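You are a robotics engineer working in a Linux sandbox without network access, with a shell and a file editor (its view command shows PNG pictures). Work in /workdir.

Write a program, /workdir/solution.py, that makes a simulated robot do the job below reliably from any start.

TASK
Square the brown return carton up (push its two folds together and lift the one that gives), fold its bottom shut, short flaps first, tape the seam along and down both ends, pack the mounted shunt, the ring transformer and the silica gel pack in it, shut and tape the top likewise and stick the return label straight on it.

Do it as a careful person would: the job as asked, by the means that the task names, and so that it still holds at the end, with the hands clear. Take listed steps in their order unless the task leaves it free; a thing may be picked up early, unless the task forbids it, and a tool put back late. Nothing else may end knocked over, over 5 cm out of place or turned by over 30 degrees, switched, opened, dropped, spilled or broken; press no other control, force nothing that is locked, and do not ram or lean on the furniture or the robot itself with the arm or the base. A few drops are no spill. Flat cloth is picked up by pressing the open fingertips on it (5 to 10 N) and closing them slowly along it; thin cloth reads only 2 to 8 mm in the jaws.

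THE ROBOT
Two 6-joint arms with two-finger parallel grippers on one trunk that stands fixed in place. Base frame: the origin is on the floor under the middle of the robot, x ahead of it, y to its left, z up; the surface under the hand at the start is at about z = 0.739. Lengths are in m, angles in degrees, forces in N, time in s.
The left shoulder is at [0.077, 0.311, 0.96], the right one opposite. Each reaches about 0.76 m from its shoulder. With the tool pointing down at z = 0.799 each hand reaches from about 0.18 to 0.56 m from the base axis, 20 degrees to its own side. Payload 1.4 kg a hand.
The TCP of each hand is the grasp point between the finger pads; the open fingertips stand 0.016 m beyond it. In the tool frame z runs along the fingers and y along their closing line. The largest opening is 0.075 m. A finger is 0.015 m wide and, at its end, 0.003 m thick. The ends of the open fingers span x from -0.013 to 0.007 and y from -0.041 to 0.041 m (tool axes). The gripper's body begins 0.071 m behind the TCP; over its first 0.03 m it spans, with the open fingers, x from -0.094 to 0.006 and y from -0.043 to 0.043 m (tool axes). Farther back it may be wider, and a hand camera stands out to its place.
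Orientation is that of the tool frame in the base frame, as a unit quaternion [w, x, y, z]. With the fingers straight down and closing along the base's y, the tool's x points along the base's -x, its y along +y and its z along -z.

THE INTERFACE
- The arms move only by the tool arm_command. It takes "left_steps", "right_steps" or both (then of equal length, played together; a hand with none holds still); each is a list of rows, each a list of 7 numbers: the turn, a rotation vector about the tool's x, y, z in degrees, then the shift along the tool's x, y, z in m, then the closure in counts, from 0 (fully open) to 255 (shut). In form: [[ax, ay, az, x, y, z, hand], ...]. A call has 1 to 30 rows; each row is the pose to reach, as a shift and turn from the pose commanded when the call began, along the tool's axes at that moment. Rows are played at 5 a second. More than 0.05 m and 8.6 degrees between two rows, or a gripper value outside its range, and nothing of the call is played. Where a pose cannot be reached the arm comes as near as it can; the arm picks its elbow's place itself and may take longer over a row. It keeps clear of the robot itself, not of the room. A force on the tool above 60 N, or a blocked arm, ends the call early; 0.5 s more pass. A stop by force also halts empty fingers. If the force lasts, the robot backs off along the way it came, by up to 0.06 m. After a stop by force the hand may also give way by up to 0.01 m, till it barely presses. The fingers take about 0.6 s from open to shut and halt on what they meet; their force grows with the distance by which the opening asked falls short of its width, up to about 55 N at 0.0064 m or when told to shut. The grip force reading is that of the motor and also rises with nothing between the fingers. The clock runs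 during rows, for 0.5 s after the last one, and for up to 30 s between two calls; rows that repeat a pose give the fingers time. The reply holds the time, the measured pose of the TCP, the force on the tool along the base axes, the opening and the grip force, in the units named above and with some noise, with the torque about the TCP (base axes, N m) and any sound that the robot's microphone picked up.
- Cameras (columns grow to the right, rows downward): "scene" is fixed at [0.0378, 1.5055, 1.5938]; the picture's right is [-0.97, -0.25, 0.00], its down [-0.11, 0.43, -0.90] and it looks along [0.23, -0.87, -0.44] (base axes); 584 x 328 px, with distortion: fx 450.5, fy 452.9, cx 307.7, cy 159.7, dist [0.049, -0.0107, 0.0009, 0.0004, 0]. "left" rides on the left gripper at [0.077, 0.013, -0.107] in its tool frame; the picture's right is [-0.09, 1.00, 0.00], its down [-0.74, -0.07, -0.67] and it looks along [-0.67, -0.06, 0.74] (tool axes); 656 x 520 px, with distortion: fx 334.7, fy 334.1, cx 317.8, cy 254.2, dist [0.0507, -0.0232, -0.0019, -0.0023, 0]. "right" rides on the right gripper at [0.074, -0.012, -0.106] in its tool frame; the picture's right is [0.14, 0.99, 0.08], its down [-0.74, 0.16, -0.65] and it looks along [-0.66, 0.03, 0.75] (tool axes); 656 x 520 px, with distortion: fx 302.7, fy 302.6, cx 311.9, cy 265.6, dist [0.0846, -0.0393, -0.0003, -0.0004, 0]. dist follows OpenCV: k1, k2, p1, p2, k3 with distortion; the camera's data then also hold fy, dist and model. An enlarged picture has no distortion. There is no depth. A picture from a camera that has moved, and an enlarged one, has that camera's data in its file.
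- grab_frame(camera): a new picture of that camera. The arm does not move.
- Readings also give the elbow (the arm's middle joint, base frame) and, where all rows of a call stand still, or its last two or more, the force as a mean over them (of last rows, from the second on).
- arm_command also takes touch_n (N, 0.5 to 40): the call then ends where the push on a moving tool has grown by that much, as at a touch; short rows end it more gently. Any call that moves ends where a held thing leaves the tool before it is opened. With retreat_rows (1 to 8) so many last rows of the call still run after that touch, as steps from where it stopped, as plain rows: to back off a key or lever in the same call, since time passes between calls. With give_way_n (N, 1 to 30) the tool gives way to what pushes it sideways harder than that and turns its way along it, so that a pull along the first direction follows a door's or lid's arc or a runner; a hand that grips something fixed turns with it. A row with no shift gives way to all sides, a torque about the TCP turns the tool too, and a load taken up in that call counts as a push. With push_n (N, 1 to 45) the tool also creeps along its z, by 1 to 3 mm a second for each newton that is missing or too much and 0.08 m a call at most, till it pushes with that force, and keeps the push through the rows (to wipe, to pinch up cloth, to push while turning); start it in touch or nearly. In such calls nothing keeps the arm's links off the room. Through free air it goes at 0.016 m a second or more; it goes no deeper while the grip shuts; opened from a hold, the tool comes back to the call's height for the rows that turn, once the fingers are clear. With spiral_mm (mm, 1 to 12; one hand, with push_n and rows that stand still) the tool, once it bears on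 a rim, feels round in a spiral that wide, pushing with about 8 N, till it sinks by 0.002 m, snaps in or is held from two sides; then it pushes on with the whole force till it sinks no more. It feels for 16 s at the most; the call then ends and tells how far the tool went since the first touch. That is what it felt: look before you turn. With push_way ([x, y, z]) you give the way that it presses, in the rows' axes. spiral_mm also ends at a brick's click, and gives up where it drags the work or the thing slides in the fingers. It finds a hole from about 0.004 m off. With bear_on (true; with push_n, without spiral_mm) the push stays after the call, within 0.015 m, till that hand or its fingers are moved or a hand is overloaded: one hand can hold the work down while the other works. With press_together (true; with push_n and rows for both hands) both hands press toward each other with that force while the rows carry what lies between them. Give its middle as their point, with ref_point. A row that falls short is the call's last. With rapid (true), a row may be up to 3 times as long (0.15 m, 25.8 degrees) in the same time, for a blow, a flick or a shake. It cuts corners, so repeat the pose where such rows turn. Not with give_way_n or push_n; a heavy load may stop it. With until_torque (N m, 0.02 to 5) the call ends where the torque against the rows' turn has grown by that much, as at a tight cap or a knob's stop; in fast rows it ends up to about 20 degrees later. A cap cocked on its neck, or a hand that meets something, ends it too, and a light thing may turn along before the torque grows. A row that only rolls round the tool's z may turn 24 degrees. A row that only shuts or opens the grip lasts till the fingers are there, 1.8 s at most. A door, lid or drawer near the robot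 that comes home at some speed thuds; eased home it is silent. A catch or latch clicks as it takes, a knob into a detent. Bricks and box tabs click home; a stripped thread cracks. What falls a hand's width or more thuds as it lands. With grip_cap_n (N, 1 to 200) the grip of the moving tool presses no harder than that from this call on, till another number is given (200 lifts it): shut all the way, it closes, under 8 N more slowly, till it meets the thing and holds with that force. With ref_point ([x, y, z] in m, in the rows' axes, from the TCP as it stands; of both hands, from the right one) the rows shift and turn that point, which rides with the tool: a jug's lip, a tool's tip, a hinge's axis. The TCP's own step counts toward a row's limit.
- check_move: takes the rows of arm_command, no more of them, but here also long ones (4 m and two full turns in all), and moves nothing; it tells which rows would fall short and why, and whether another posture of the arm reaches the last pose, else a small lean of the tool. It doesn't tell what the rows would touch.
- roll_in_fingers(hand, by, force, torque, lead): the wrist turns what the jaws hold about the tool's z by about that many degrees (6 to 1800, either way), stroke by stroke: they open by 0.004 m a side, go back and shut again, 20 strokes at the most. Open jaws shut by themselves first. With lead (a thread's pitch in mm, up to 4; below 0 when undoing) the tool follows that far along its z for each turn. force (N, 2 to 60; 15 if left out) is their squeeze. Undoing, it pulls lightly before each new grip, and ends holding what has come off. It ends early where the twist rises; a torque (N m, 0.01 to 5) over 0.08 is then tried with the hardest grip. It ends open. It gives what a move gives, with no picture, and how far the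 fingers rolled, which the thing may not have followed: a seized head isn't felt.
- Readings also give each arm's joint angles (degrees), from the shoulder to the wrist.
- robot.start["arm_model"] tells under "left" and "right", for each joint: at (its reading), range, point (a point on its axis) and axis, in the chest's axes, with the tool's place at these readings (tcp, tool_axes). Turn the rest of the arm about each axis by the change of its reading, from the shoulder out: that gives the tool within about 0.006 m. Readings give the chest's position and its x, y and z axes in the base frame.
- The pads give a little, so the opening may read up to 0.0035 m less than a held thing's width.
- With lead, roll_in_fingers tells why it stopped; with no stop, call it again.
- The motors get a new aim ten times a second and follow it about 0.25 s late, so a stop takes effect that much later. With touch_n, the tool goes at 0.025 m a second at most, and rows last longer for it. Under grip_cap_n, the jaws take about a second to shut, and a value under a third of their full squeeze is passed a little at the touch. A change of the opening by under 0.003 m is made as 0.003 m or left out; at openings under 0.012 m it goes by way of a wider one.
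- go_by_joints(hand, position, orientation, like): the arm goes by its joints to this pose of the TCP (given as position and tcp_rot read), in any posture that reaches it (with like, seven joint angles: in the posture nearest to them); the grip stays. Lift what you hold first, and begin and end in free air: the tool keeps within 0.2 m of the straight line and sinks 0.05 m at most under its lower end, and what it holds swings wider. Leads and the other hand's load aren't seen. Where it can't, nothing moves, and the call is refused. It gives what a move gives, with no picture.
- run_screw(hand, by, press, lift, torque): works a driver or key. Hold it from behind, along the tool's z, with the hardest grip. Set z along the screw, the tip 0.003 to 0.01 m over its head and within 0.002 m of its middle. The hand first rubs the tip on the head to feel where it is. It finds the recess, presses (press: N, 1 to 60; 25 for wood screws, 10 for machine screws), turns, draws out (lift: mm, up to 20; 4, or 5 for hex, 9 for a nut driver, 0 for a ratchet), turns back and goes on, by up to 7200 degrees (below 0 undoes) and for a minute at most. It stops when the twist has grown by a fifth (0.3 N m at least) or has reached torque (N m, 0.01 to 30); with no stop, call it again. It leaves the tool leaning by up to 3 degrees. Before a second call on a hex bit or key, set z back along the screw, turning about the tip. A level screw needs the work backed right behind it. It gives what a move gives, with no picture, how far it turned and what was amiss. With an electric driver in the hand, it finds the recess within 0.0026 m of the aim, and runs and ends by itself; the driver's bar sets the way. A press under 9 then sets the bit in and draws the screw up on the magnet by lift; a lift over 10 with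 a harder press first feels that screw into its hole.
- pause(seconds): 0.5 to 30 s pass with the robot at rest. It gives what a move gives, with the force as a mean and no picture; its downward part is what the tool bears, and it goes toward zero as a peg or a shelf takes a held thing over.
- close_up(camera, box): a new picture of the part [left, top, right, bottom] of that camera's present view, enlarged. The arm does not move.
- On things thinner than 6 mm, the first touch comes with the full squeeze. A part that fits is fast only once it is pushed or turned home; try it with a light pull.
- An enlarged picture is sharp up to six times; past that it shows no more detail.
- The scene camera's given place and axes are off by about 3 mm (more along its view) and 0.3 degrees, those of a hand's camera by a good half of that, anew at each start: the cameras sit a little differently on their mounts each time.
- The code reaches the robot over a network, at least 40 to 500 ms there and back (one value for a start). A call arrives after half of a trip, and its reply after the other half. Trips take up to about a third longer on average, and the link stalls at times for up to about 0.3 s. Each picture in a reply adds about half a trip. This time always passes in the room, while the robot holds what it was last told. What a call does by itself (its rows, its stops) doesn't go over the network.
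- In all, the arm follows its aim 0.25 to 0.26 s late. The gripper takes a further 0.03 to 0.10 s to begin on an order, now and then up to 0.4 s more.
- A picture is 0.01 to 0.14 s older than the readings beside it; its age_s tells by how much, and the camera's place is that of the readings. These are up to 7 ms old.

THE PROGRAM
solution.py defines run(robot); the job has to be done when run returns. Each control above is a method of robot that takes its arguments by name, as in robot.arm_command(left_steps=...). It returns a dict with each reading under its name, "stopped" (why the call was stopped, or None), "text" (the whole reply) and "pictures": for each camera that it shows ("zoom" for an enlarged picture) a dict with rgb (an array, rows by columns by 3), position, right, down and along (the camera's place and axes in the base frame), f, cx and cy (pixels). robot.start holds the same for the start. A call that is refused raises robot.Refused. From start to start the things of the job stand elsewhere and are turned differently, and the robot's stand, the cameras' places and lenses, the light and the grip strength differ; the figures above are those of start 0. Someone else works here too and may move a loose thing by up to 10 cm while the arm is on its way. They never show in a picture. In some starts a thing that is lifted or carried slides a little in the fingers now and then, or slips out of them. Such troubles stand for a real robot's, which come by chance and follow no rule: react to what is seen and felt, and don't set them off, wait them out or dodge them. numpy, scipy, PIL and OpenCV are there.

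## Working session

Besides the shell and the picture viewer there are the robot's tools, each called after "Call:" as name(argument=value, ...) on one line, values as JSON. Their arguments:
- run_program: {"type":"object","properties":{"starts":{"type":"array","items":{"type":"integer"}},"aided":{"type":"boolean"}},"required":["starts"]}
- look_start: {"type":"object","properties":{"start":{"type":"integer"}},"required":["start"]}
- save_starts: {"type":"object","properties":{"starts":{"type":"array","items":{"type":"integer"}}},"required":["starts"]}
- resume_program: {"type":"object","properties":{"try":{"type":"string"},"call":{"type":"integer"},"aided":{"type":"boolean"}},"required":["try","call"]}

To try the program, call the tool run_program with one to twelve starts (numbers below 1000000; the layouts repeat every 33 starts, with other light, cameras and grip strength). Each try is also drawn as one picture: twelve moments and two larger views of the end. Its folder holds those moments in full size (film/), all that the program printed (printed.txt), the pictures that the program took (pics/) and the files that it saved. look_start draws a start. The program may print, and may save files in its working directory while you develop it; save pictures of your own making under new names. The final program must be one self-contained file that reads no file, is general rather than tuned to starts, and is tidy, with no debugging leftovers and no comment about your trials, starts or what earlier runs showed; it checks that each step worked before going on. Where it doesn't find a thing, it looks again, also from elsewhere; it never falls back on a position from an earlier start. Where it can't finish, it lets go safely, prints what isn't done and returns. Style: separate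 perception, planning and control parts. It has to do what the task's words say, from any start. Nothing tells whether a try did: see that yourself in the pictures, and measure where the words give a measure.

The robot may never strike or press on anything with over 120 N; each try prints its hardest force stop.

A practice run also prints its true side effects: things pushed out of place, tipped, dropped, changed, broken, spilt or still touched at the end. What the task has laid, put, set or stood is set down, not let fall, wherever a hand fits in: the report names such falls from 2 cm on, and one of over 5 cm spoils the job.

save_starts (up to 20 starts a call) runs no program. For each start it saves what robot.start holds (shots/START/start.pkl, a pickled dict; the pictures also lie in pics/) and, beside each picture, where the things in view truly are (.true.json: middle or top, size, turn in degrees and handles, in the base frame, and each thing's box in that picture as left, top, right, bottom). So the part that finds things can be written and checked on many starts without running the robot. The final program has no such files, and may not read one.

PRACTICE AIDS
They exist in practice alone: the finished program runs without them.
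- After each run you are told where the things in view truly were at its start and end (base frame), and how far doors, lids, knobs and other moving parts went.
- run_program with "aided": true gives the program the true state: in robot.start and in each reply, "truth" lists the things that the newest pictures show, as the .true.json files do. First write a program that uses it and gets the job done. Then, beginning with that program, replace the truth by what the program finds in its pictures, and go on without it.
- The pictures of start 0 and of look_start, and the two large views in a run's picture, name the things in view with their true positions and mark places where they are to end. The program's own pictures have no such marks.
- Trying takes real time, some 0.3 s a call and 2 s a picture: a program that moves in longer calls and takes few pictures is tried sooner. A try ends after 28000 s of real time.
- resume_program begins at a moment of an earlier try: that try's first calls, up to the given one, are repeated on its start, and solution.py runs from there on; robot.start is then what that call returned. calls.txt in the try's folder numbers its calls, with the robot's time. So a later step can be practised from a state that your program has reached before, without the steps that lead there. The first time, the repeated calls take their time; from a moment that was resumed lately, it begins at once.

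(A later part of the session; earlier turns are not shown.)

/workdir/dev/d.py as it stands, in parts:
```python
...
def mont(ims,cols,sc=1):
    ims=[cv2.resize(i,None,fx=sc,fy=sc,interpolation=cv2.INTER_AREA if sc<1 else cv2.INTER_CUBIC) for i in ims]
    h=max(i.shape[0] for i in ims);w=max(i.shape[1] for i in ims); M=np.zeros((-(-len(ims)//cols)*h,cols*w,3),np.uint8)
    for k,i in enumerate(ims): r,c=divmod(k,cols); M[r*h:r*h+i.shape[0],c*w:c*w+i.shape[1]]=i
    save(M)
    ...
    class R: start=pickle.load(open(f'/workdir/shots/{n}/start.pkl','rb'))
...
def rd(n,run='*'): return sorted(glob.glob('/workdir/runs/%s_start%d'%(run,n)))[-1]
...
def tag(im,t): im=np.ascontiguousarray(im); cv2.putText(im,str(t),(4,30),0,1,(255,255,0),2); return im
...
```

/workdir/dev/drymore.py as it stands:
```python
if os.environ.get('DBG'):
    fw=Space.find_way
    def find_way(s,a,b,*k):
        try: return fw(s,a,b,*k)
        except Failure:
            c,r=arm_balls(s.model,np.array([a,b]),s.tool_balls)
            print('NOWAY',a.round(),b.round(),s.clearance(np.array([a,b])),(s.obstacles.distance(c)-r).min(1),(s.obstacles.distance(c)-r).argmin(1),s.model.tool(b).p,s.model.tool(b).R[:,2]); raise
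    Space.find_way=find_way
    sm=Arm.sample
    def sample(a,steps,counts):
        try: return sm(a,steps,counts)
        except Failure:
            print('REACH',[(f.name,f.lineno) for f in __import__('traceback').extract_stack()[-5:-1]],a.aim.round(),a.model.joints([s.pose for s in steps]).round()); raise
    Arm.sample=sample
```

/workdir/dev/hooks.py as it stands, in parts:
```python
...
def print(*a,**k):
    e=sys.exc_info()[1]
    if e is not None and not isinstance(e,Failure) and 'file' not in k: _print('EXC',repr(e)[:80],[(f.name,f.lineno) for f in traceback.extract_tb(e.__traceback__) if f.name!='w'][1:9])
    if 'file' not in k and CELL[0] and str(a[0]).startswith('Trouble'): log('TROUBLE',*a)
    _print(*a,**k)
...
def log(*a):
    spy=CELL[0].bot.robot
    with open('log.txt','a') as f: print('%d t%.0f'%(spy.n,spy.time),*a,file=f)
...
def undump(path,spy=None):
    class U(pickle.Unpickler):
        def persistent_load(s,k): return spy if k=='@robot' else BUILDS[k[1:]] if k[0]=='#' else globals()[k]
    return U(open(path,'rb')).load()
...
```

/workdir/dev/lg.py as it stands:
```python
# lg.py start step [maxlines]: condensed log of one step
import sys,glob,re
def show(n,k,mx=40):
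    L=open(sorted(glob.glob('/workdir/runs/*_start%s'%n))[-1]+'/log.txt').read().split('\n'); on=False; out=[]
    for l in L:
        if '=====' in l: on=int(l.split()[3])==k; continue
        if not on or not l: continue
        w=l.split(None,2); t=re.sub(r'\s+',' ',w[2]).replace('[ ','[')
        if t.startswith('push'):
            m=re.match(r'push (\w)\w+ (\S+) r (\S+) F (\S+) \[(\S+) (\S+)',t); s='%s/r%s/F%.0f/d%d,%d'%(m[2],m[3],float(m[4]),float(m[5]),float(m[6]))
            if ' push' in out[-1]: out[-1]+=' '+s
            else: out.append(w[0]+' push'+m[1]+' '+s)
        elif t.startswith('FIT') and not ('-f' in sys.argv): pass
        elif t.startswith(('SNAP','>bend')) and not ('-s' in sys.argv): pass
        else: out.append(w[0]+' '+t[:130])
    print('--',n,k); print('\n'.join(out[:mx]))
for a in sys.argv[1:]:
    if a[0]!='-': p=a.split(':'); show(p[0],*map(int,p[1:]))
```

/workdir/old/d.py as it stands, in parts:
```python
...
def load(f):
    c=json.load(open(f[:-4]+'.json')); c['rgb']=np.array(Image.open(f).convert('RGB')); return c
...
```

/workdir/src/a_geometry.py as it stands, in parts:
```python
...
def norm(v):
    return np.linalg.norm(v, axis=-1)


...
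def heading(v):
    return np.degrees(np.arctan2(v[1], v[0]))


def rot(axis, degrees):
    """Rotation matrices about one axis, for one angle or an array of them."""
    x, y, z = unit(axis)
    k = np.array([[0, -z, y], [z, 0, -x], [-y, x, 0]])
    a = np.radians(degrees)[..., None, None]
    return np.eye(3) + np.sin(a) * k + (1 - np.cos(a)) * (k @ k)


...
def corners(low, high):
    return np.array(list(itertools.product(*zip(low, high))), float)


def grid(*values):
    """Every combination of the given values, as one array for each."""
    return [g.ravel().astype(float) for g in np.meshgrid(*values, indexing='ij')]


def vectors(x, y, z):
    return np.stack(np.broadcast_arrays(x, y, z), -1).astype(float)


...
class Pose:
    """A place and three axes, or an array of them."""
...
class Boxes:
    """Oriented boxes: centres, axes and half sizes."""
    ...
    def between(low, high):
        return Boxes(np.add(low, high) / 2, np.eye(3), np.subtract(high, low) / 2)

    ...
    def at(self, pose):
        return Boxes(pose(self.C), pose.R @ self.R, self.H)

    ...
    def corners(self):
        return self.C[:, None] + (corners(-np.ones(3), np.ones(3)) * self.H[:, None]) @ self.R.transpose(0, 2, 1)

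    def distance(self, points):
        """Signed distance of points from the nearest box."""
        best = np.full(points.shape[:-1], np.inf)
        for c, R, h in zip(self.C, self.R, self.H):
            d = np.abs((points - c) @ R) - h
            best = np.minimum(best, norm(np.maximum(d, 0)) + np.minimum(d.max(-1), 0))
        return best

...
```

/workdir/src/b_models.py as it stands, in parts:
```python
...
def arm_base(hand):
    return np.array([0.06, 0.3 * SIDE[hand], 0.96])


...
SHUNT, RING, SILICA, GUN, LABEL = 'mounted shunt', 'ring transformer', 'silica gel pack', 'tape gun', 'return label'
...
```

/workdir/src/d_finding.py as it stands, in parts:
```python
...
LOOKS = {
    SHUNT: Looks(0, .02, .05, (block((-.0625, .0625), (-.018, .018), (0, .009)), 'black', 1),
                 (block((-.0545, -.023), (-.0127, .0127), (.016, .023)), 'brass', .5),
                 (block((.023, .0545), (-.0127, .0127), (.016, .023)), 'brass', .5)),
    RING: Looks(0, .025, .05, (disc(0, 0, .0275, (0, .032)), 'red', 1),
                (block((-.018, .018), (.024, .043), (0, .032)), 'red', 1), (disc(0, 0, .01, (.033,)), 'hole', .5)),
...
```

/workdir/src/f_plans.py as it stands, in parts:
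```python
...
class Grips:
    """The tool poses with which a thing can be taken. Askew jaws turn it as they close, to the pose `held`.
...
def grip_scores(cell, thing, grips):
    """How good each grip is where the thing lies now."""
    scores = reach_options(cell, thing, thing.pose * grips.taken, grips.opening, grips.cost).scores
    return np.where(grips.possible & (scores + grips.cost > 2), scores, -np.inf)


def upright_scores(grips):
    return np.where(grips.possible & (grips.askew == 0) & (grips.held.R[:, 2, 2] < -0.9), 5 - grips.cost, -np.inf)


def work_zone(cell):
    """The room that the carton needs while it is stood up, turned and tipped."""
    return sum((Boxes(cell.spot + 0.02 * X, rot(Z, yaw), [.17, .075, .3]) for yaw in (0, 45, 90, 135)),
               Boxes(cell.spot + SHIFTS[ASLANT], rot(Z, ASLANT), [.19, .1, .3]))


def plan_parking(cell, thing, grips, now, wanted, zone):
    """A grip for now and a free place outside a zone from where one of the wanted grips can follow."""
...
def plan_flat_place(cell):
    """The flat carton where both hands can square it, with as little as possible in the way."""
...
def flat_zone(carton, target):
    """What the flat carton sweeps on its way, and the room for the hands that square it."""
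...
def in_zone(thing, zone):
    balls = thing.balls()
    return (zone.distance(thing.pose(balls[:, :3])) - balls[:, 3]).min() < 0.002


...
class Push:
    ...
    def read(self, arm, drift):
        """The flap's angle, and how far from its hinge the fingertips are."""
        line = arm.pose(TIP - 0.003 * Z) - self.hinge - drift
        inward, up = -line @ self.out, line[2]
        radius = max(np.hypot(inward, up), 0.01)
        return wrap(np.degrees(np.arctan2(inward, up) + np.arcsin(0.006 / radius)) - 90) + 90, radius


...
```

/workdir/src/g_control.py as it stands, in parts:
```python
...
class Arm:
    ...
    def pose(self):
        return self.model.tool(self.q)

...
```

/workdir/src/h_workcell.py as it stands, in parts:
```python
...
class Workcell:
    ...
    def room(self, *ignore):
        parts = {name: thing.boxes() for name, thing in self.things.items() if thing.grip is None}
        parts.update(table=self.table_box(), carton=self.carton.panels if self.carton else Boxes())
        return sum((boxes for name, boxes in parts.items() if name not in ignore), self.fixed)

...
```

```bash
cd /workdir && python3 - <<'E'
exec(open('/workdir/dev/d.py').read())
L=pickle.load(open(rd(154)+'/log.pkl','rb'))
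for k,f,st,kw,o in L:
    if o.get('heard'): print(k,[s for s in st if s not in('_play','move','go','<lambda>')][-3:],o['heard'], re.findall(r'[^\n]*heard[^\n]*',o['text']))
E
python3 dev/lg.py 154:11:90 -f | grep -E "TAPED|SNAP"; cat dev/ttape.py; grep -E "PARK|FLATPLACE|TROUBLE|>" /tmp/dry/5/log.txt | head -20
```

```text
353 ['tape_seam', 'up_the_wall', 'roll'] rip ['heard: rip']
354 ['tape_seam', 'up_the_wall', 'roll'] rip ['heard: rip']
358 ['up_the_wall', 'press', 'roll'] rip ['heard: rip']
359 ['tape_seam', 'up_the_wall', 'roll'] rip, rip ['heard: rip, rip']
363 ['tape_seam', 'along_the_seam', 'roll'] rip, rip, rip, rip, rip ['heard: rip, rip, rip, rip, rip']
365 ['tape_seam', 'along_the_seam', 'roll'] rip ['heard: rip']
366 ['tape_seam', 'along_the_seam', 'roll'] rip ['heard: rip']
377 ['down_the_wall', 'press', 'roll'] rip ['heard: rip']
378 ['tape_seam', 'down_the_wall', 'roll'] rip ['heard: rip']
381 ['tape_seam', 'cut', 'roll'] snap ['heard: snap']
704 ['tape_seam', 'up_the_wall', 'roll'] rip ['heard: rip']
706 ['tape_seam', 'up_the_wall', 'roll'] snap, rip, rip ['heard: snap, rip, rip']
711 ['up_the_wall', 'press', 'roll'] rip ['heard: rip']
712 ['tape_seam', 'up_the_wall', 'roll'] rip, rip ['heard: rip, rip']
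716 ['tape_seam', 'along_the_seam', 'roll'] rip, rip, rip, rip, rip ['heard: rip, rip, rip, rip, rip']
718 ['tape_seam', 'along_the_seam', 'roll'] rip ['heard: rip']
730 ['down_the_wall', 'press', 'roll'] rip ['heard: rip']
731 ['tape_seam', 'down_the_wall', 'roll'] rip, rip, snap, rip ['heard: rip, rip, snap, rip']
734 ['tape_seam', 'cut', 'roll'] snap ['heard: snap']
749 TAPED 1.0
749 TAPED 1.0
749 TAPED None
751 TAPED 1.0
exec(open('/workdir/dev/d.py').read())
rows=[]
for a in sys.argv[1:]:
    n,k=map(int,a.split(':')); ims=[]
    c=V(n,k)[1]; S=seam_of(c); ks=[j for j in range(k-6,k+1) if os.path.exists(rd(n)+'/view_%04d.pkl'%j)]
    best=np.zeros((90,230,3),np.uint8); q=np.zeros((90,230))
    u,y=np.meshgrid(np.linspace(-.23,.23,230),np.linspace(.09,-.09,90)); E=LENGTH/2+CARD
    P=S(vectors(np.clip(u,-E,E),y,-np.maximum(abs(u)-E,0)))
    for j in ks:
        v=V(n,j)[0]; N=np.where((abs(u)>E)[...,None],np.sign(u)[...,None]*S.R[:,0],Z); w=(N*unit(v.pose.p-P)).sum(2)*v.sees(P)
        im=v.sample(v.rgb,v.project(P)); m=w>q; best[m]=im[m]; q=np.maximum(q,w)
    rows.append(tag(cv2.resize(best,None,fx=2,fy=2),a))
mont(rows,3)
5 t7 FLATPLACE [0.467 0.126] -68 [0.517 0.06 ] -90
5 t7 TROUBLE Trouble while trying to square the carton up: the tape gun cannot be set down within reach.
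5 t7 >let_go
8 t15 FLATPLACE [0.463 0.12 ] -67 [0.517 0.06 ] -90
8 t15 TROUBLE Trouble while trying to square the carton up: the tape gun cannot be set down within reach.
8 t15 >let_go
11 t20 FLATPLACE [0.469 0.121] -69 [0.517 0.06 ] -90
11 t20 TROUBLE Trouble while trying to square the carton up: the tape gun cannot be set down within reach.
11 t20 >let_go
14 t25 FLATPLACE [0.474 0.129] -70 [0.517 0.06 ] -90
14 t25 TROUBLE Trouble while trying to square the carton up: the tape gun cannot be set down within reach.
14 t25 >let_go
17 t30 FLATPLACE [0.474 0.136] -73 [0.517 0.06 ] -90
17 t30 TROUBLE Trouble while trying to square the carton up: the tape gun cannot be set down within reach.
17 t30 >let_go
20 t35 FLATPLACE [0.474 0.132] -74 [0.517 0.06 ] -90
20 t35 TROUBLE Trouble while trying to square the carton up: the tape gun cannot be set down within reach.
20 t35 >let_go
23 t39 FLATPLACE [0.472 0.134] -75 [0.517 0.06 ] -90
23 t39 TROUBLE Trouble while trying to square the carton up: the tape gun cannot be set down within reach.
```

```bash
cd /workdir && for n in 154 157 159 161 163 164 90 147 136; do echo -n "$n:$(grep TAPED runs/076_start$n/log.txt | tail -1 | cut -d' ' -f1) "; done > /tmp/a.txt; cat /tmp/a.txt; python3 dev/ttape.py $(cat /tmp/a.txt); cat dev/x.py; sed -n '/^def gun_at/,/^def /p' src/*.py | head -20; grep -n "TAPE_DOWN\b.*=\|FAR_TILT.*=\|^ROLLER" src/*.py | head
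```

```text
154:751 157:701 159:820 161:865 163:764 164:798 90:767 147:771 136:816 _pull=pull
def pull(cell,thing,hook):
    try: plan_pull(cell,thing,4.0,True)
    except Failure: return _pull(cell,thing,False)
    log('HOOK',not hook); return _pull(cell,thing,not hook)
def gun_at(x, z, tilt):
    """The gun in the seam's frame with its roller at a point; at tilt 0 its nose points down."""
    return Pose([x, 0, z], rot(Y, float(tilt)) @ np.column_stack([-Z, -X, Y])) * Pose(-ROLLER)


FAR_TILT, TAPE_DOWN = 48, 0.057


def taping_scores(grips):
src/b_models.py:229:ROLLER = np.array([.1415, -.0505, 0])
src/f_plans.py:413:FAR_TILT, TAPE_DOWN = 48, 0.057
src/j_carton.py:327:        self.roll(.125, -TAPE_DOWN, 36, tries=1)
```

View /workdir/dev/m.png

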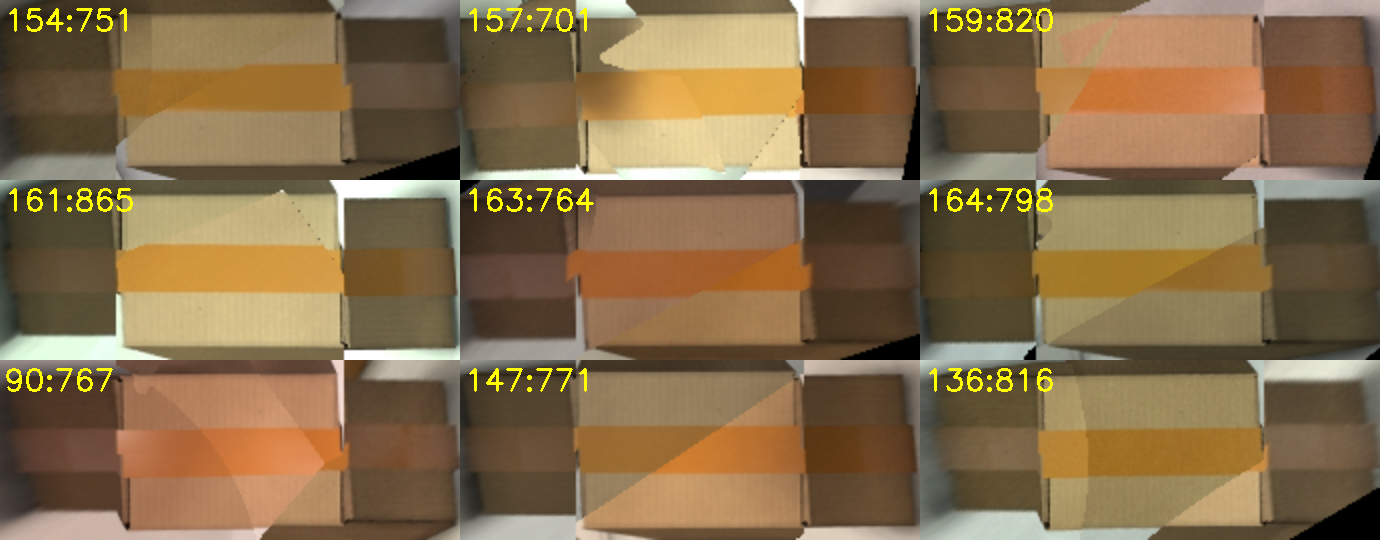

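```bash
cd /workdir && cat dev/replay.py dev/sn.py; python3 - <<'E'
exec(open('/workdir/dev/d.py').read())
ims=[]
for n in (154,155,157,159,161,162,163,164,90,147,136,138):
    f=sorted(glob.glob(rd(n)+'/snap_*'))[-1]; im=np.array(Image.open(f)); ims.append(tag(cv2.resize(im,(400,280)),n))
mont(ims,4)
E
```

```text
def run(robot):
    "REPLAY=(dir, first, last, rows per part, ckpt): repeats logged calls in parts with snaps"
    d,a,b,per,ck=REPLAY; d='/workdir/runs/'+d; spy=Spy(robot)
    cell,_,_,_,spy.scene=undump(d+'/%d.ckpt'%ck,spy); CELL[0]=cell; spy.n=1000
    for k,f,st,kw,o in pickle.load(open(d+'/log.pkl','rb')):
        if not a<=k<=b or f in('grab_frame','close_up'): continue
        if f!='arm_command': getattr(spy,f)(**kw); continue
        rows={h:kw.pop(h+'_steps') for h in HANDS if h+'_steps' in kw}; base={h:Pose() for h in rows}
        for i in range(0,len(list(rows.values())[0]),per):
            part={}
            for h,r in rows.items():
                P=[Pose(x[3:6],turn_matrix(x[:3])) for x in r[i:i+per]]
                part[h+'_steps']=[[*map(float,turn_vector((base[h].inverse()*p).R)),*map(float,(base[h].inverse()*p).p),x[6]] for p,x in zip(P,r[i:i+per])]; base[h]=P[-1]
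            cell.bot._take(spy.arm_command(**part,**kw)); snap('r%d_%d'%(k,i),**SNAPAT)
            log('   ',*['%s %s F%s w%.1f'%(h[0],(cell.bot[h].pose(TIP)*1e3).round(1),cell.bot[h].felt.round(),cell.bot[h].opening*1e3) for h in HANDS])
exec(open('/workdir/dev/d.py').read())
fs=sorted(glob.glob(rd(int(sys.argv[1]))+'/snap_*.jpg'))
if len(sys.argv)>4: fs=[fs[int(k)] for k in sys.argv[4:]]
mont([tag(cv2.imread(f)[...,::-1],f.split('_',3)[-1][:-4]) for f in fs],int(sys.argv[2]),float(sys.argv[3]))
```

View /workdir/dev/m.png

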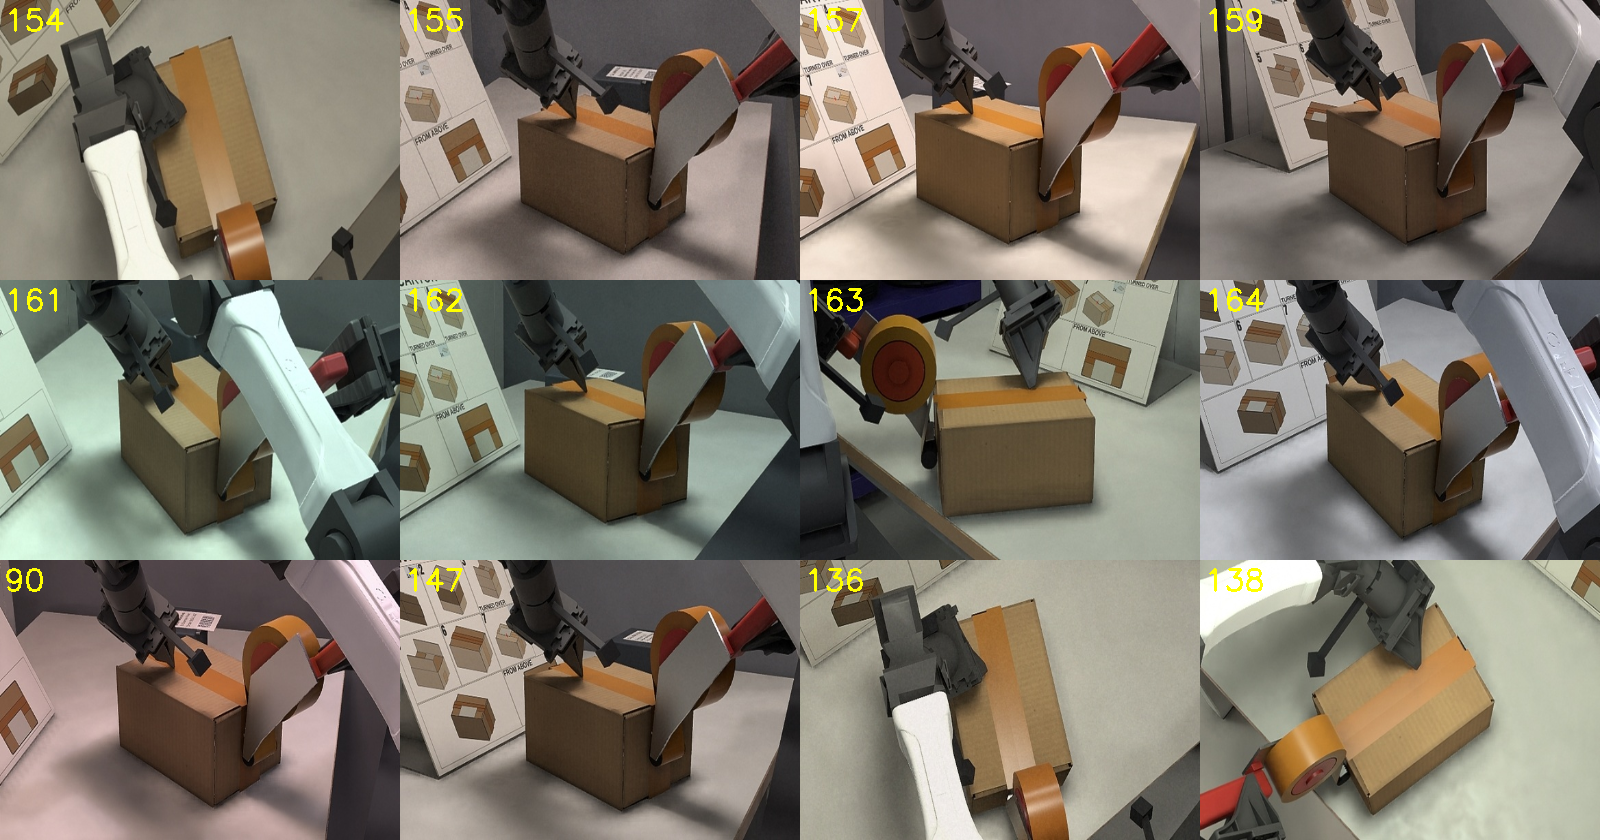

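```bash
cd /workdir && sed -n '1,/^def plan_drag/p' src/f_plans.py; sed -n '/^def drag_carton/,/^def pin_down/p' src/j_carton.py
```

```text
# ======================================================================== planning: the moves of the job

DOWN = frame(-Z, x=-X)
ACROSS, ASLANT, PACKING = -90.0, -28.0, -126.0
SHIFTS = {ACROSS: np.zeros(3), ASLANT: np.array([0.03, -0.04, 0]), PACKING: np.array([-0.005, 0.03, 0])}
LABEL_LANE = Boxes.between([-.06, -.2, -.075], [.06, 0, 0])


def tips(points, R, sink=0.003):
    """Tool poses whose fingertips reach a little beyond these points."""
    return Pose(points, R) * Pose(sink * Z - TIP)


def best_of(plans, what):
    """Of several (options, ...) the one with the best way."""
    plan = max(plans, key=lambda p: p[0].score[0])
    if plan[0].margins[0, 0] < -3:
        raise Failure('no arm can ' + what)
    return plan


def best_pair(options, enough=0.03):
    """For each hand the rank of the way that goes best with the other hand's."""
    _, right, left = options['right'].beside(options['left'], enough)
    return {'left': left, 'right': right}


class Grips:
    """The tool poses with which a thing can be taken. Askew jaws turn it as they close, to the pose `held`.

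    The first `square` grips are not askew; the others repeat these in the same order."""

    def __init__(self, thing):
        build = thing.build
        self.askew, lean, side, turn, shift = grid((0, -15, 15, -30, 30), range(-45, 31, 5), (0, 180), build.turns, build.shifts)
        spot = build.spot * thing.scale + vectors(shift, 0, 0.007 * np.abs(sind(lean)))
        self.held, self.taken = (tips(spot, rot(Z, side + turn + a) @ rot(Y, -lean) @ frame(-Z, x=X), 0) for a in (0, self.askew))
        self.opening, self.square = min(thing.width() + 0.035, FULL_OPENING), (self.askew == 0).sum()
        self.cost = np.abs(self.askew) / 20 + np.abs(lean) / 100 + np.abs(turn - turn.mean()) / 100 + 10 * np.abs(shift)
        self.possible = thing.width() / cosd(self.askew) + 0.03 * np.abs(sind(self.askew)) < self.opening - 0.008
        self.possible &= (self.askew == 0) | (len(build.turns) == 1)
        for poses, opening in ((self.taken, self.opening), (self.held, thing.width())):
            balls = gripper_balls(opening)
            self.possible &= (build.boxes[1:].distance(poses[:, None](balls[:, :3]) / thing.scale) - balls[:, 3]).min(1) > -0.003


def reach_options(cell, thing, poses, opening, cost=0.0):
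    """Ways straight down to tool poses at the table."""
    return Options(cell.bot[thing.hand], Pose.row([poses + 0.07 * Z, poses]), cell.room(thing.name, 'table'),
                   cell.table_box(), cost, opening, bare=0.03, keep=60, least=3)


def grip_scores(cell, thing, grips):
    """How good each grip is where the thing lies now."""
    scores = reach_options(cell, thing, thing.pose * grips.taken, grips.opening, grips.cost).scores
    return np.where(grips.possible & (scores + grips.cost > 2), scores, -np.inf)


def upright_scores(grips):
    return np.where(grips.possible & (grips.askew == 0) & (grips.held.R[:, 2, 2] < -0.9), 5 - grips.cost, -np.inf)


def work_zone(cell):
    """The room that the carton needs while it is stood up, turned and tipped."""
    return sum((Boxes(cell.spot + 0.02 * X, rot(Z, yaw), [.17, .075, .3]) for yaw in (0, 45, 90, 135)),
               Boxes(cell.spot + SHIFTS[ASLANT], rot(Z, ASLANT), [.19, .1, .3]))


def plan_parking(cell, thing, grips, now, wanted, zone):
    """A grip for now and a free place outside a zone from where one of the wanted grips can follow."""
    arm, balls = cell.bot[thing.hand], thing.balls()
    x, y, yaw = grid(np.arange(0.06, 0.46, 0.025), np.arange(-0.55, 0.54, 0.025), range(0, 360, 15))
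    places = cell.desk * Pose(vectors(x, y, LOOKS[thing.name].level), rot(Z, yaw))
    places = places[norm((places.p - arm_base(thing.hand))[:, :2]) < 0.62]
    centres = places[:, None](balls[:, :3])
    gap, spare = ((boxes.distance(centres) - balls[:, 3]).min(1) for boxes in (
        cell.room(thing.name, 'table') + zone, work_zone(cell) + LABEL_LANE.at(cell.things[LABEL].pose)))
    places, spare, gap = (a[gap > 0.008] for a in (places, spare, gap))
    if not len(gap) or not np.isfinite(wanted.max()):
        raise Failure('there is no free place for the ' + thing.name)

    def best_grips(scores):
        some = np.flatnonzero(np.isfinite(scores))
        some = some[np.argsort(-scores[some])]
        some = some[np.sort(np.unique(some % grips.square, return_index=True)[1])[:40]]
        margin = joint_margin(arm.model.joints(places[:, None] * grips.held[some] + 0.03 * Z))
        total = scores[some] + 2 * merit(margin, 25)
        return some[total.argmax(1)], total.max(1)

    (first, a), (second, b) = best_grips(now), best_grips(wanted)
    score = a + b + merit(gap, 0.04) + 2 * ramp(spare, -0.02, 0.01) - 2 * norm(places.p - thing.pose.p)
    few = np.argsort(-score)[:900]
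    score = score[few] + sum(reach_options(cell, thing, places[few] * grips.held[k[few]], grips.opening).scores
                             for k in (first, second))
    if not np.isfinite(score.max()):
        raise Failure('the %s cannot be set down within reach' % thing.name)
    return first[few[score.argmax()]], places[few[score.argmax()]]


def plan_putting(cell, thing):
    """A free place for a thing that is held."""
    grips = Grips(thing)
    same = np.where(norm(grips.held.p - thing.grip.p) + norm(grips.held.R - thing.grip.R).sum(1) < 1e-6, 0, -np.inf)
    return plan_parking(cell, thing, grips, same, same, work_zone(cell))[1]


def plan_return(cell, thing, grips):
    """How well each grip can lay a thing back about where it was found, and the place for each."""
    x, y, turn = grid((0, -.02, .02), (0, -.02, .02), (0, -18, 18))
    places = Pose(thing.home.p + vectors(x, y, 0), rot(Z, turn) @ thing.home.R)
    scores = np.array([grip_scores(cell, Thing(thing.name, place), grips)
                       - 100 * in_zone(Thing(thing.name, place), cell.room(thing.name, 'table')) for place in places])
    scores = np.where((grips.askew == 0) & (scores > -50), scores - (np.hypot(x, y) / 0.02 + np.abs(turn) / 18)[:, None], -np.inf)
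    if not np.isfinite(scores.max()):
        raise Failure('the place of the %s cannot be reached' % thing.name)
    return np.resize(scores.max(0)[:grips.square], len(grips.cost)), places[np.resize(scores.argmax(0)[:grips.square], len(grips.cost))]


def plan_retreat(cell, hand):
    """A pose a little way off from where a hand is, with as much room as can be had."""
    arm = cell.bot[hand]
    poses = arm.pose + 0.05 * unit(vectors(*grid((-1, 0, 1), (-1, 0, 1), (0.01, 1, 2))) - arm.pose.R[:, 2])
    q = arm.model.joints(poses)
    return poses[np.argmax(cell.space(hand).clearance(q) + np.minimum(joint_margin(q), 0))]


def plan_pull(cell, thing, force, hook):
    """A way to draw a far thing nearer, and the fingers' opening.

    The upper finger's pad bears on its top while the lower finger stays in front of it; or both hook over its far edge."""
    box, balls, drop = thing.boxes(), thing.balls(), 0.008 if hook else LOOKS[thing.name].top - 0.005
    veer, drift, lean, finger = grid(range(-30, 31, 10), (-30, 0, 30), range(35, 71, 5), (1, -1))
    facing = rot(Z, heading(box.C[0] - arm_base(thing.hand)) + veer)
    x, y, _ = np.moveaxis((thing.pose(balls[:, :3]) - box.C[0]) @ facing, 2, 0)
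    chord = np.sqrt(np.maximum((balls[:, 3] + 0.005) ** 2 - y ** 2, 0))
    if hook:
        ahead, opening = ((x + chord) * (chord > 0)).max(1) + drop / cosd(lean), np.zeros(len(lean))
    else:
        ahead, opening = ((x - chord + 0.006) * (chord > 0)).min(1), drop / sind(lean)
    shift = -0.1 * (facing @ rot(Z, drift))[..., 0]
    pose = Pose(box.C[0] + (box.H[0, 2] - drop) * Z + ahead[:, None] * facing[..., 0],
                facing @ rot(Y, -lean) @ frame(-Z, y=X) @ rot(Z, 90 - 90 * finger)) * Pose(np.outer(finger * opening / 2, Y) - TIP)
    ways = Pose.row([pose + 0.015 * Z - 0.04 * pose.R[..., 2], pose + 0.003 * Z, pose + shift, pose + 1.2 * shift + 0.04 * Z])
    free = (cell.room(thing.name, 'table') + cell.off_table()).distance(box.C[0] + np.linspace(0.5 * shift, shift, 3)).min(0)
    cell.bot[thing.hand].carry(point=TIP)
    options = Options(cell.bot[thing.hand], ways, cell.room(thing.name, 'table'), cell.table_box(),
                      lean / 30 + np.abs(drift) / 60 - 2 * merit(free, 0.08), 0.03, np.outer([0, 1, 1, 0], -force * Z), bare=0.03)
    return best_of([(options,)], 'reach the ' + thing.name)[0].ways[0], opening[options.index[0]]


def squaring_margin(cell, carton):
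    """Degrees and millimetres that the arms have to spare for squaring the carton where it lies."""
    stop, lifter = plan_squaring(carton)
    room, margins = cell.fixed + cell.things[LABEL].boxes(), []
    for hand, way, opening in (('left', [stop, stop + 0.04 * Z], 0),
                               ('right', [lifter + 0.04 * Z, lifter] + fold_arc(carton, lifter, (2, 20, 50, 100, 140)), FULL_OPENING)):
        model = cell.bot[hand].model
        q = model.joints(way)
        margins += [joint_margin(q).min(), 1e3 * Space(model, gripper_balls(opening), room, None).clearance(q).min() - 2]
    return min(margins)


def plan_flat_place(cell):
    """The flat carton where both hands can square it, with as little as possible in the way."""
    carton, plans = cell.carton, []
    for x, y, yaw in zip(*grid((-0.02, 0, 0.02), np.arange(0.03, 0.19, 0.03), range(-110, -69, 5))):
        target = Carton(Pose([cell.lying_spot[0] + x, y, carton.pose.p[2]], rot(Z, yaw)))
        zone = flat_zone(carton, target)
        cost = norm(target.middle - carton.middle) / 0.1 + carton.pose.angle_to(target.pose) / 40
        cost += sum((5 if t.name == LABEL else 1) * in_zone(t, zone) for t in cell.things.values())
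        rim = target.panels.corners()
        cost += 100 * max(0, 0.005 - cell.desk.local(rim)[..., 0].min()) + 100 * max(0, 0.02 - cell.fixed.distance(rim).min())
        cost += 200 * max(0, 0.018 - cell.desk.local(plan_squaring(target)[0](TIP))[0])
        plans.append((cost - 5 * merit(squaring_margin(cell, target), 12), target))
    return min(plans, key=lambda p: p[0])[1]


def flat_zone(carton, target):
    """What the flat carton sweeps on its way, and the room for the hands that square it."""
    turn = wrap(heading(target.pose.R[:, 0]) - heading(carton.pose.R[:, 0]))
    sheet = Boxes.between([-.11, -.13, -.01], [.26, .13, .1]).at(carton.pose)
    hands = Boxes.between([.26, -.08, -.01], [.385, .08, .1]) + Boxes.between([-.03, -.2, -.01], [.07, -.13, .1])
    return sum((sheet.at(carton.slide(carton.middle + s * (target.middle - carton.middle), s * turn))
                for s in np.linspace(0, 1, 9)), hands.at(target.pose))


def in_zone(thing, zone):
    balls = thing.balls()
    return (zone.distance(thing.pose(balls[:, :3])) - balls[:, 3]).min() < 0.002


def plan_drag(cell, place, turn, force):
def drag_carton(cell, place, turn, force):
    bot, ways = cell.bot, plan_drag(cell, place, turn, force)
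    for hand, way in ways.items():
        approach(cell, hand, way[0].pose, 0)
    for hand, way in ways.items():
        bot.settle(hand, way[1].pose, 0.001)
    for first, last, pace in ((2, 4, 0.004), (4, 8, 0.008), (8, 11, 0.008)):
        bot.move({hand: way[first:last] for hand, way in ways.items()}, pace=pace)
    cell.expect(cell.carton.moved(cell.carton.slide(place, turn)))


def lay_flat_ready(cell):
    """Make room, and slide the flat carton to where both hands can square it."""
    target = plan_flat_place(cell)
    for _ in range(5):
        carton = cell.carton
        ready = norm(carton.middle - target.middle) < 0.025 and carton.pose.angle_to(target.pose) < 10 and squaring_margin(cell, carton) > 5
        clear_zone(cell, flat_zone(carton, carton if ready else target) + work_zone(cell))
        if ready:
            return
        turn = wrap(heading(target.pose.R[:, 0]) - heading(carton.pose.R[:, 0]))
        share = min(1, 50 / max(abs(turn), 1))
        drag_carton(cell, carton.middle + share * (target.middle - carton.middle), share * turn, 4.0)
    raise Failure('the flat carton does not slide into place')


def pin_down(bot, stop, inward, force=11.0):
```

```bash
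cd /workdir && cat dev/dry.py | cut -c1-260
```

```text
# kinematic dry run of solution.py (reach and python errors only): dry.py start [start...]
import sys,re,os,pickle,glob,json,shutil,numpy as np
os.environ['OMP_NUM_THREADS']='1'
src=open(os.environ.get('SOL','/workdir/solution.py')).read()
for n in map(int,sys.argv[1:]):
    G={'__name__':'sol'}; exec(compile(src,'solution.py','exec'),G); globals().update({k:v for k,v in G.items() if k[0]!='_' and k not in('n','G','src')})
    d='/tmp/dry/%d'%n; shutil.rmtree(d,ignore_errors=True); os.makedirs(d); os.chdir(d); T=json.load(open('/workdir/dev/layouts.json'))[str(n)]
    class R:
        class Refused(Exception): pass
        def __init__(s):
            s.s0=pickle.load(open('/workdir/shots/%d/start.pkl'%n,'rb')); s.t=0
            s.p={h:read_pose(s.s0,h) for h in HANDS}; s.w={h:.075 for h in s.p}; s.start=s.reply(); s.start['pictures']=s.s0['pictures']
        def reply(s,stopped=None):
            o={'stopped':stopped,'time':s.t,'text':'','pictures':{}}
            for h,p in s.p.items():
                q=Rotation.from_matrix(p.R).as_quat(); o.update({h+'_position':p.p,h+'_tcp_rot':q[[3,0,1,2]],h+'_force':[0,0,0],h+'_moment':[0,0,0],h+'_grip_width':max(s.w[h],.002),h+'_grip_force':0})
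            return o
        def arm_command(s,**k):
            for h in s.p:
                if h+'_steps' in k:
                    rows=k[h+'_steps']; i=len(rows)//4 if 'touch_n' in k else len(rows)-1; r=rows[i]; s.p[h]=s.p[h]*Pose(r[3:6],turn_matrix(r[:3])); s.w[h]=.075*(1-r[6]/255)
            s.t+=len(rows)*.2+.8; return s.reply('stopped in row %d as was asked'%(i+1) if 'touch_n' in k else None)
        def pause(s,seconds): return s.reply()
        def go_by_joints(s,**k): return s.reply()
    rng=np.random.default_rng(n)
    def survey(c):
        c.table=T['table']; P=lambda k,z:Pose([*T[k][:2],c.table+z],rot(Z,T[k][2]))
        c.carton=Carton(P('carton',.002)); c.rest(*HANDS); desk=P('desk',0); c.lay_out(desk,.6,desk*Pose([.46,0,0],LEAFLET_TILT))
        for k in BUILDS: c.things[k]=Thing(k,P(k,LOOKS[k].level))
    def see_carton(c,*a,**k):
        c.carton=c.carton.moved(c.carton.slide(c.carton.middle+rng.normal(0,.004,3),rng.normal(0,1.5))); c.doubts=[]; return [c.carton_view(h) for h in HANDS]
    play=Control._play
    def _play(b,plans,*a,**k):
        r=play(b,plans,*a,**k)
        for h in plans: b[h].q=b[h].aim
        return r
    def read(a,reply):
        if a.q is None: p=read_pose(reply,a.hand); a.q=inverse(a.hand,p.p,p.R)
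        a.opening,a.felt=reply[a.hand+'_grip_width'],np.zeros(3)
    class V: pass
    Control._play=_play; Arm.read=read; Control.look=lambda *a:V()
    Workcell.survey=survey; Workcell.see_carton=see_carton; Workcell.glance=lambda c,t:True; Workcell.check_carton=lambda c,h:None
    Workcell.see=lambda c,t:c.watch(t.hand,t.pose.p,.32)
    Workcell.find_inside=lambda c,t:c.watch(t.hand,carton_floor(c).p,.38) and True
    def find_label(c):
        top=seam_of(c.carton); [c.watch(h,top.p,.3) for h in HANDS]; c.nl=getattr(c,'nl',0)+1; return top*Pose(.031*Y,rot(Z,90)) if c.nl>1 else None
    G['find_label']=find_label
    G['check_hold']=lambda *a:None; G['is_taped']=lambda *a:True; G['STEPS']=(('find',survey),)+STEPS[1:]
    exec(open('/workdir/dev/drymore.py').read())
    print('--',n,end=' '); r=R(); G['run'](r); print('robot t %.0f'%r.t,flush=True)
```

```bash
cd /workdir && cat > /tmp/t4.py <<'E'
exec(open('/workdir/dev/d.py').read())
cell=undump('/tmp/dry/5/1.ckpt')[0]
target=plan_flat_place(cell); zone=flat_zone(cell.carton,target)+work_zone(cell); thing=cell.things[GUN]
print(thing.pose.p,heading(thing.pose.R[:,0]),cell.desk.p,heading(cell.desk.R[:,0]),cell.things[LABEL].pose.p,cell.spot)
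grips=Grips(thing); now=grip_scores(cell,thing,grips); print(np.isfinite(now).sum(),now.max())
ro=reach_options
def reach_options(cell,thing,poses,opening,cost=0.):
    o=ro(cell,thing,poses,opening,cost); print(len(poses.p),np.isfinite(o.scores).sum(),o.margins[:3].round(),np.unique(poses.p[:,:2].round(1),axis=0)); return o
try: print(plan_parking(cell,thing,grips,now,upright_scores(grips),zone))
except Failure as e: print(e)
E
python3 /tmp/t4.py
```

```text
[ 0.707 -0.258  0.771] -12.99999999998678 [0.356 0.002 0.742] 9.74999999998031 [ 0.629 -0.458  0.817] [0.457 0.    0.742]
17 4.65
2 0 [[41. -3. 39.]] [[ 0.5 -0.4]
 [ 0.6 -0.4]]
2 2 [[17.  0. 41.]
 [15. -1. 40.]] [[ 0.5 -0.4]
 [ 0.6 -0.4]]
the tape gun cannot be set down within reach
```

```bash
cd /workdir && grep -n "clear_zone\|work_zone" src/*.py; cat > /tmp/t5.py <<'E'
exec(open('/workdir/dev/d.py').read())
def count(cell,thing,zone):
    balls=thing.balls()
    x, y, yaw = grid(np.arange(0.06, 0.46, 0.025), np.arange(-0.55, 0.54, 0.025), range(0, 360, 15))
    places = cell.desk * Pose(vectors(x, y, LOOKS[thing.name].level), rot(Z, yaw))
    places = places[norm((places.p - arm_base(thing.hand))[:, :2]) < 0.62]
    centres = places[:, None](balls[:, :3])
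    gap=((cell.room(thing.name, 'table') + zone).distance(centres) - balls[:, 3]).min(1)
    return (gap>.008).sum(),(gap>0.003).sum()
ims=[]
for n in range(33):
    cell=undump('/tmp/dry/%d/1.ckpt'%n)[0]
    target=plan_flat_place(cell); fz=flat_zone(cell.carton,target); zone=fz+work_zone(cell); thing=cell.things[GUN]
    c=count(cell,thing,zone)
    if c[0]<150:
        print(n,in_zone(thing,zone),c,count(cell,thing,fz),count(cell,thing,work_zone(cell)))
        im=np.full((400,600,3),255,np.uint8)
        def dr(b,col):
            for cc in b.corners(): cv2.polylines(im,[cv2.convexHull(np.column_stack([300-cc[:,1]*450,480-cc[:,0]*450]).astype(np.int32))],True,col,1)
        dr(Boxes.between([0,-.6,0],[.7,.6,.01]).at(cell.desk),(0,0,0)); dr(cell.room('table'),(255,0,0)); dr(fz,(0,160,0)); dr(work_zone(cell),(0,0,255)); cv2.putText(im,str(n),(4,30),0,1,(0,0,0),2); ims.append(im)
mont(ims,3,.8)
E
python3 /tmp/t5.py
```

```text
src/f_plans.py:63:def work_zone(cell):
src/f_plans.py:77:        cell.room(thing.name, 'table') + zone, work_zone(cell) + LABEL_LANE.at(cell.things[LABEL].pose)))
src/f_plans.py:104:    return plan_parking(cell, thing, grips, same, same, work_zone(cell))[1]
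src/i_handling.py:124:def clear_zone(cell, zone):
src/j_carton.py:30:        clear_zone(cell, flat_zone(carton, carton if ready else target) + work_zone(cell))
5 True (np.int64(2), np.int64(14)) (np.int64(2), np.int64(14)) (np.int64(299), np.int64(370))
8 True (np.int64(10), np.int64(15)) (np.int64(23), np.int64(32)) (np.int64(39), np.int64(59))
9 True (np.int64(137), np.int64(181)) (np.int64(137), np.int64(181)) (np.int64(794), np.int64(905))
23 True (np.int64(108), np.int64(152)) (np.int64(111), np.int64(160)) (np.int64(980), np.int64(1128))
28 True (np.int64(78), np.int64(109)) (np.int64(80), np.int64(112)) (np.int64(105), np.int64(145))
29 True (np.int64(98), np.int64(143)) (np.int64(98), np.int64(143)) (np.int64(881), np.int64(1004))
```

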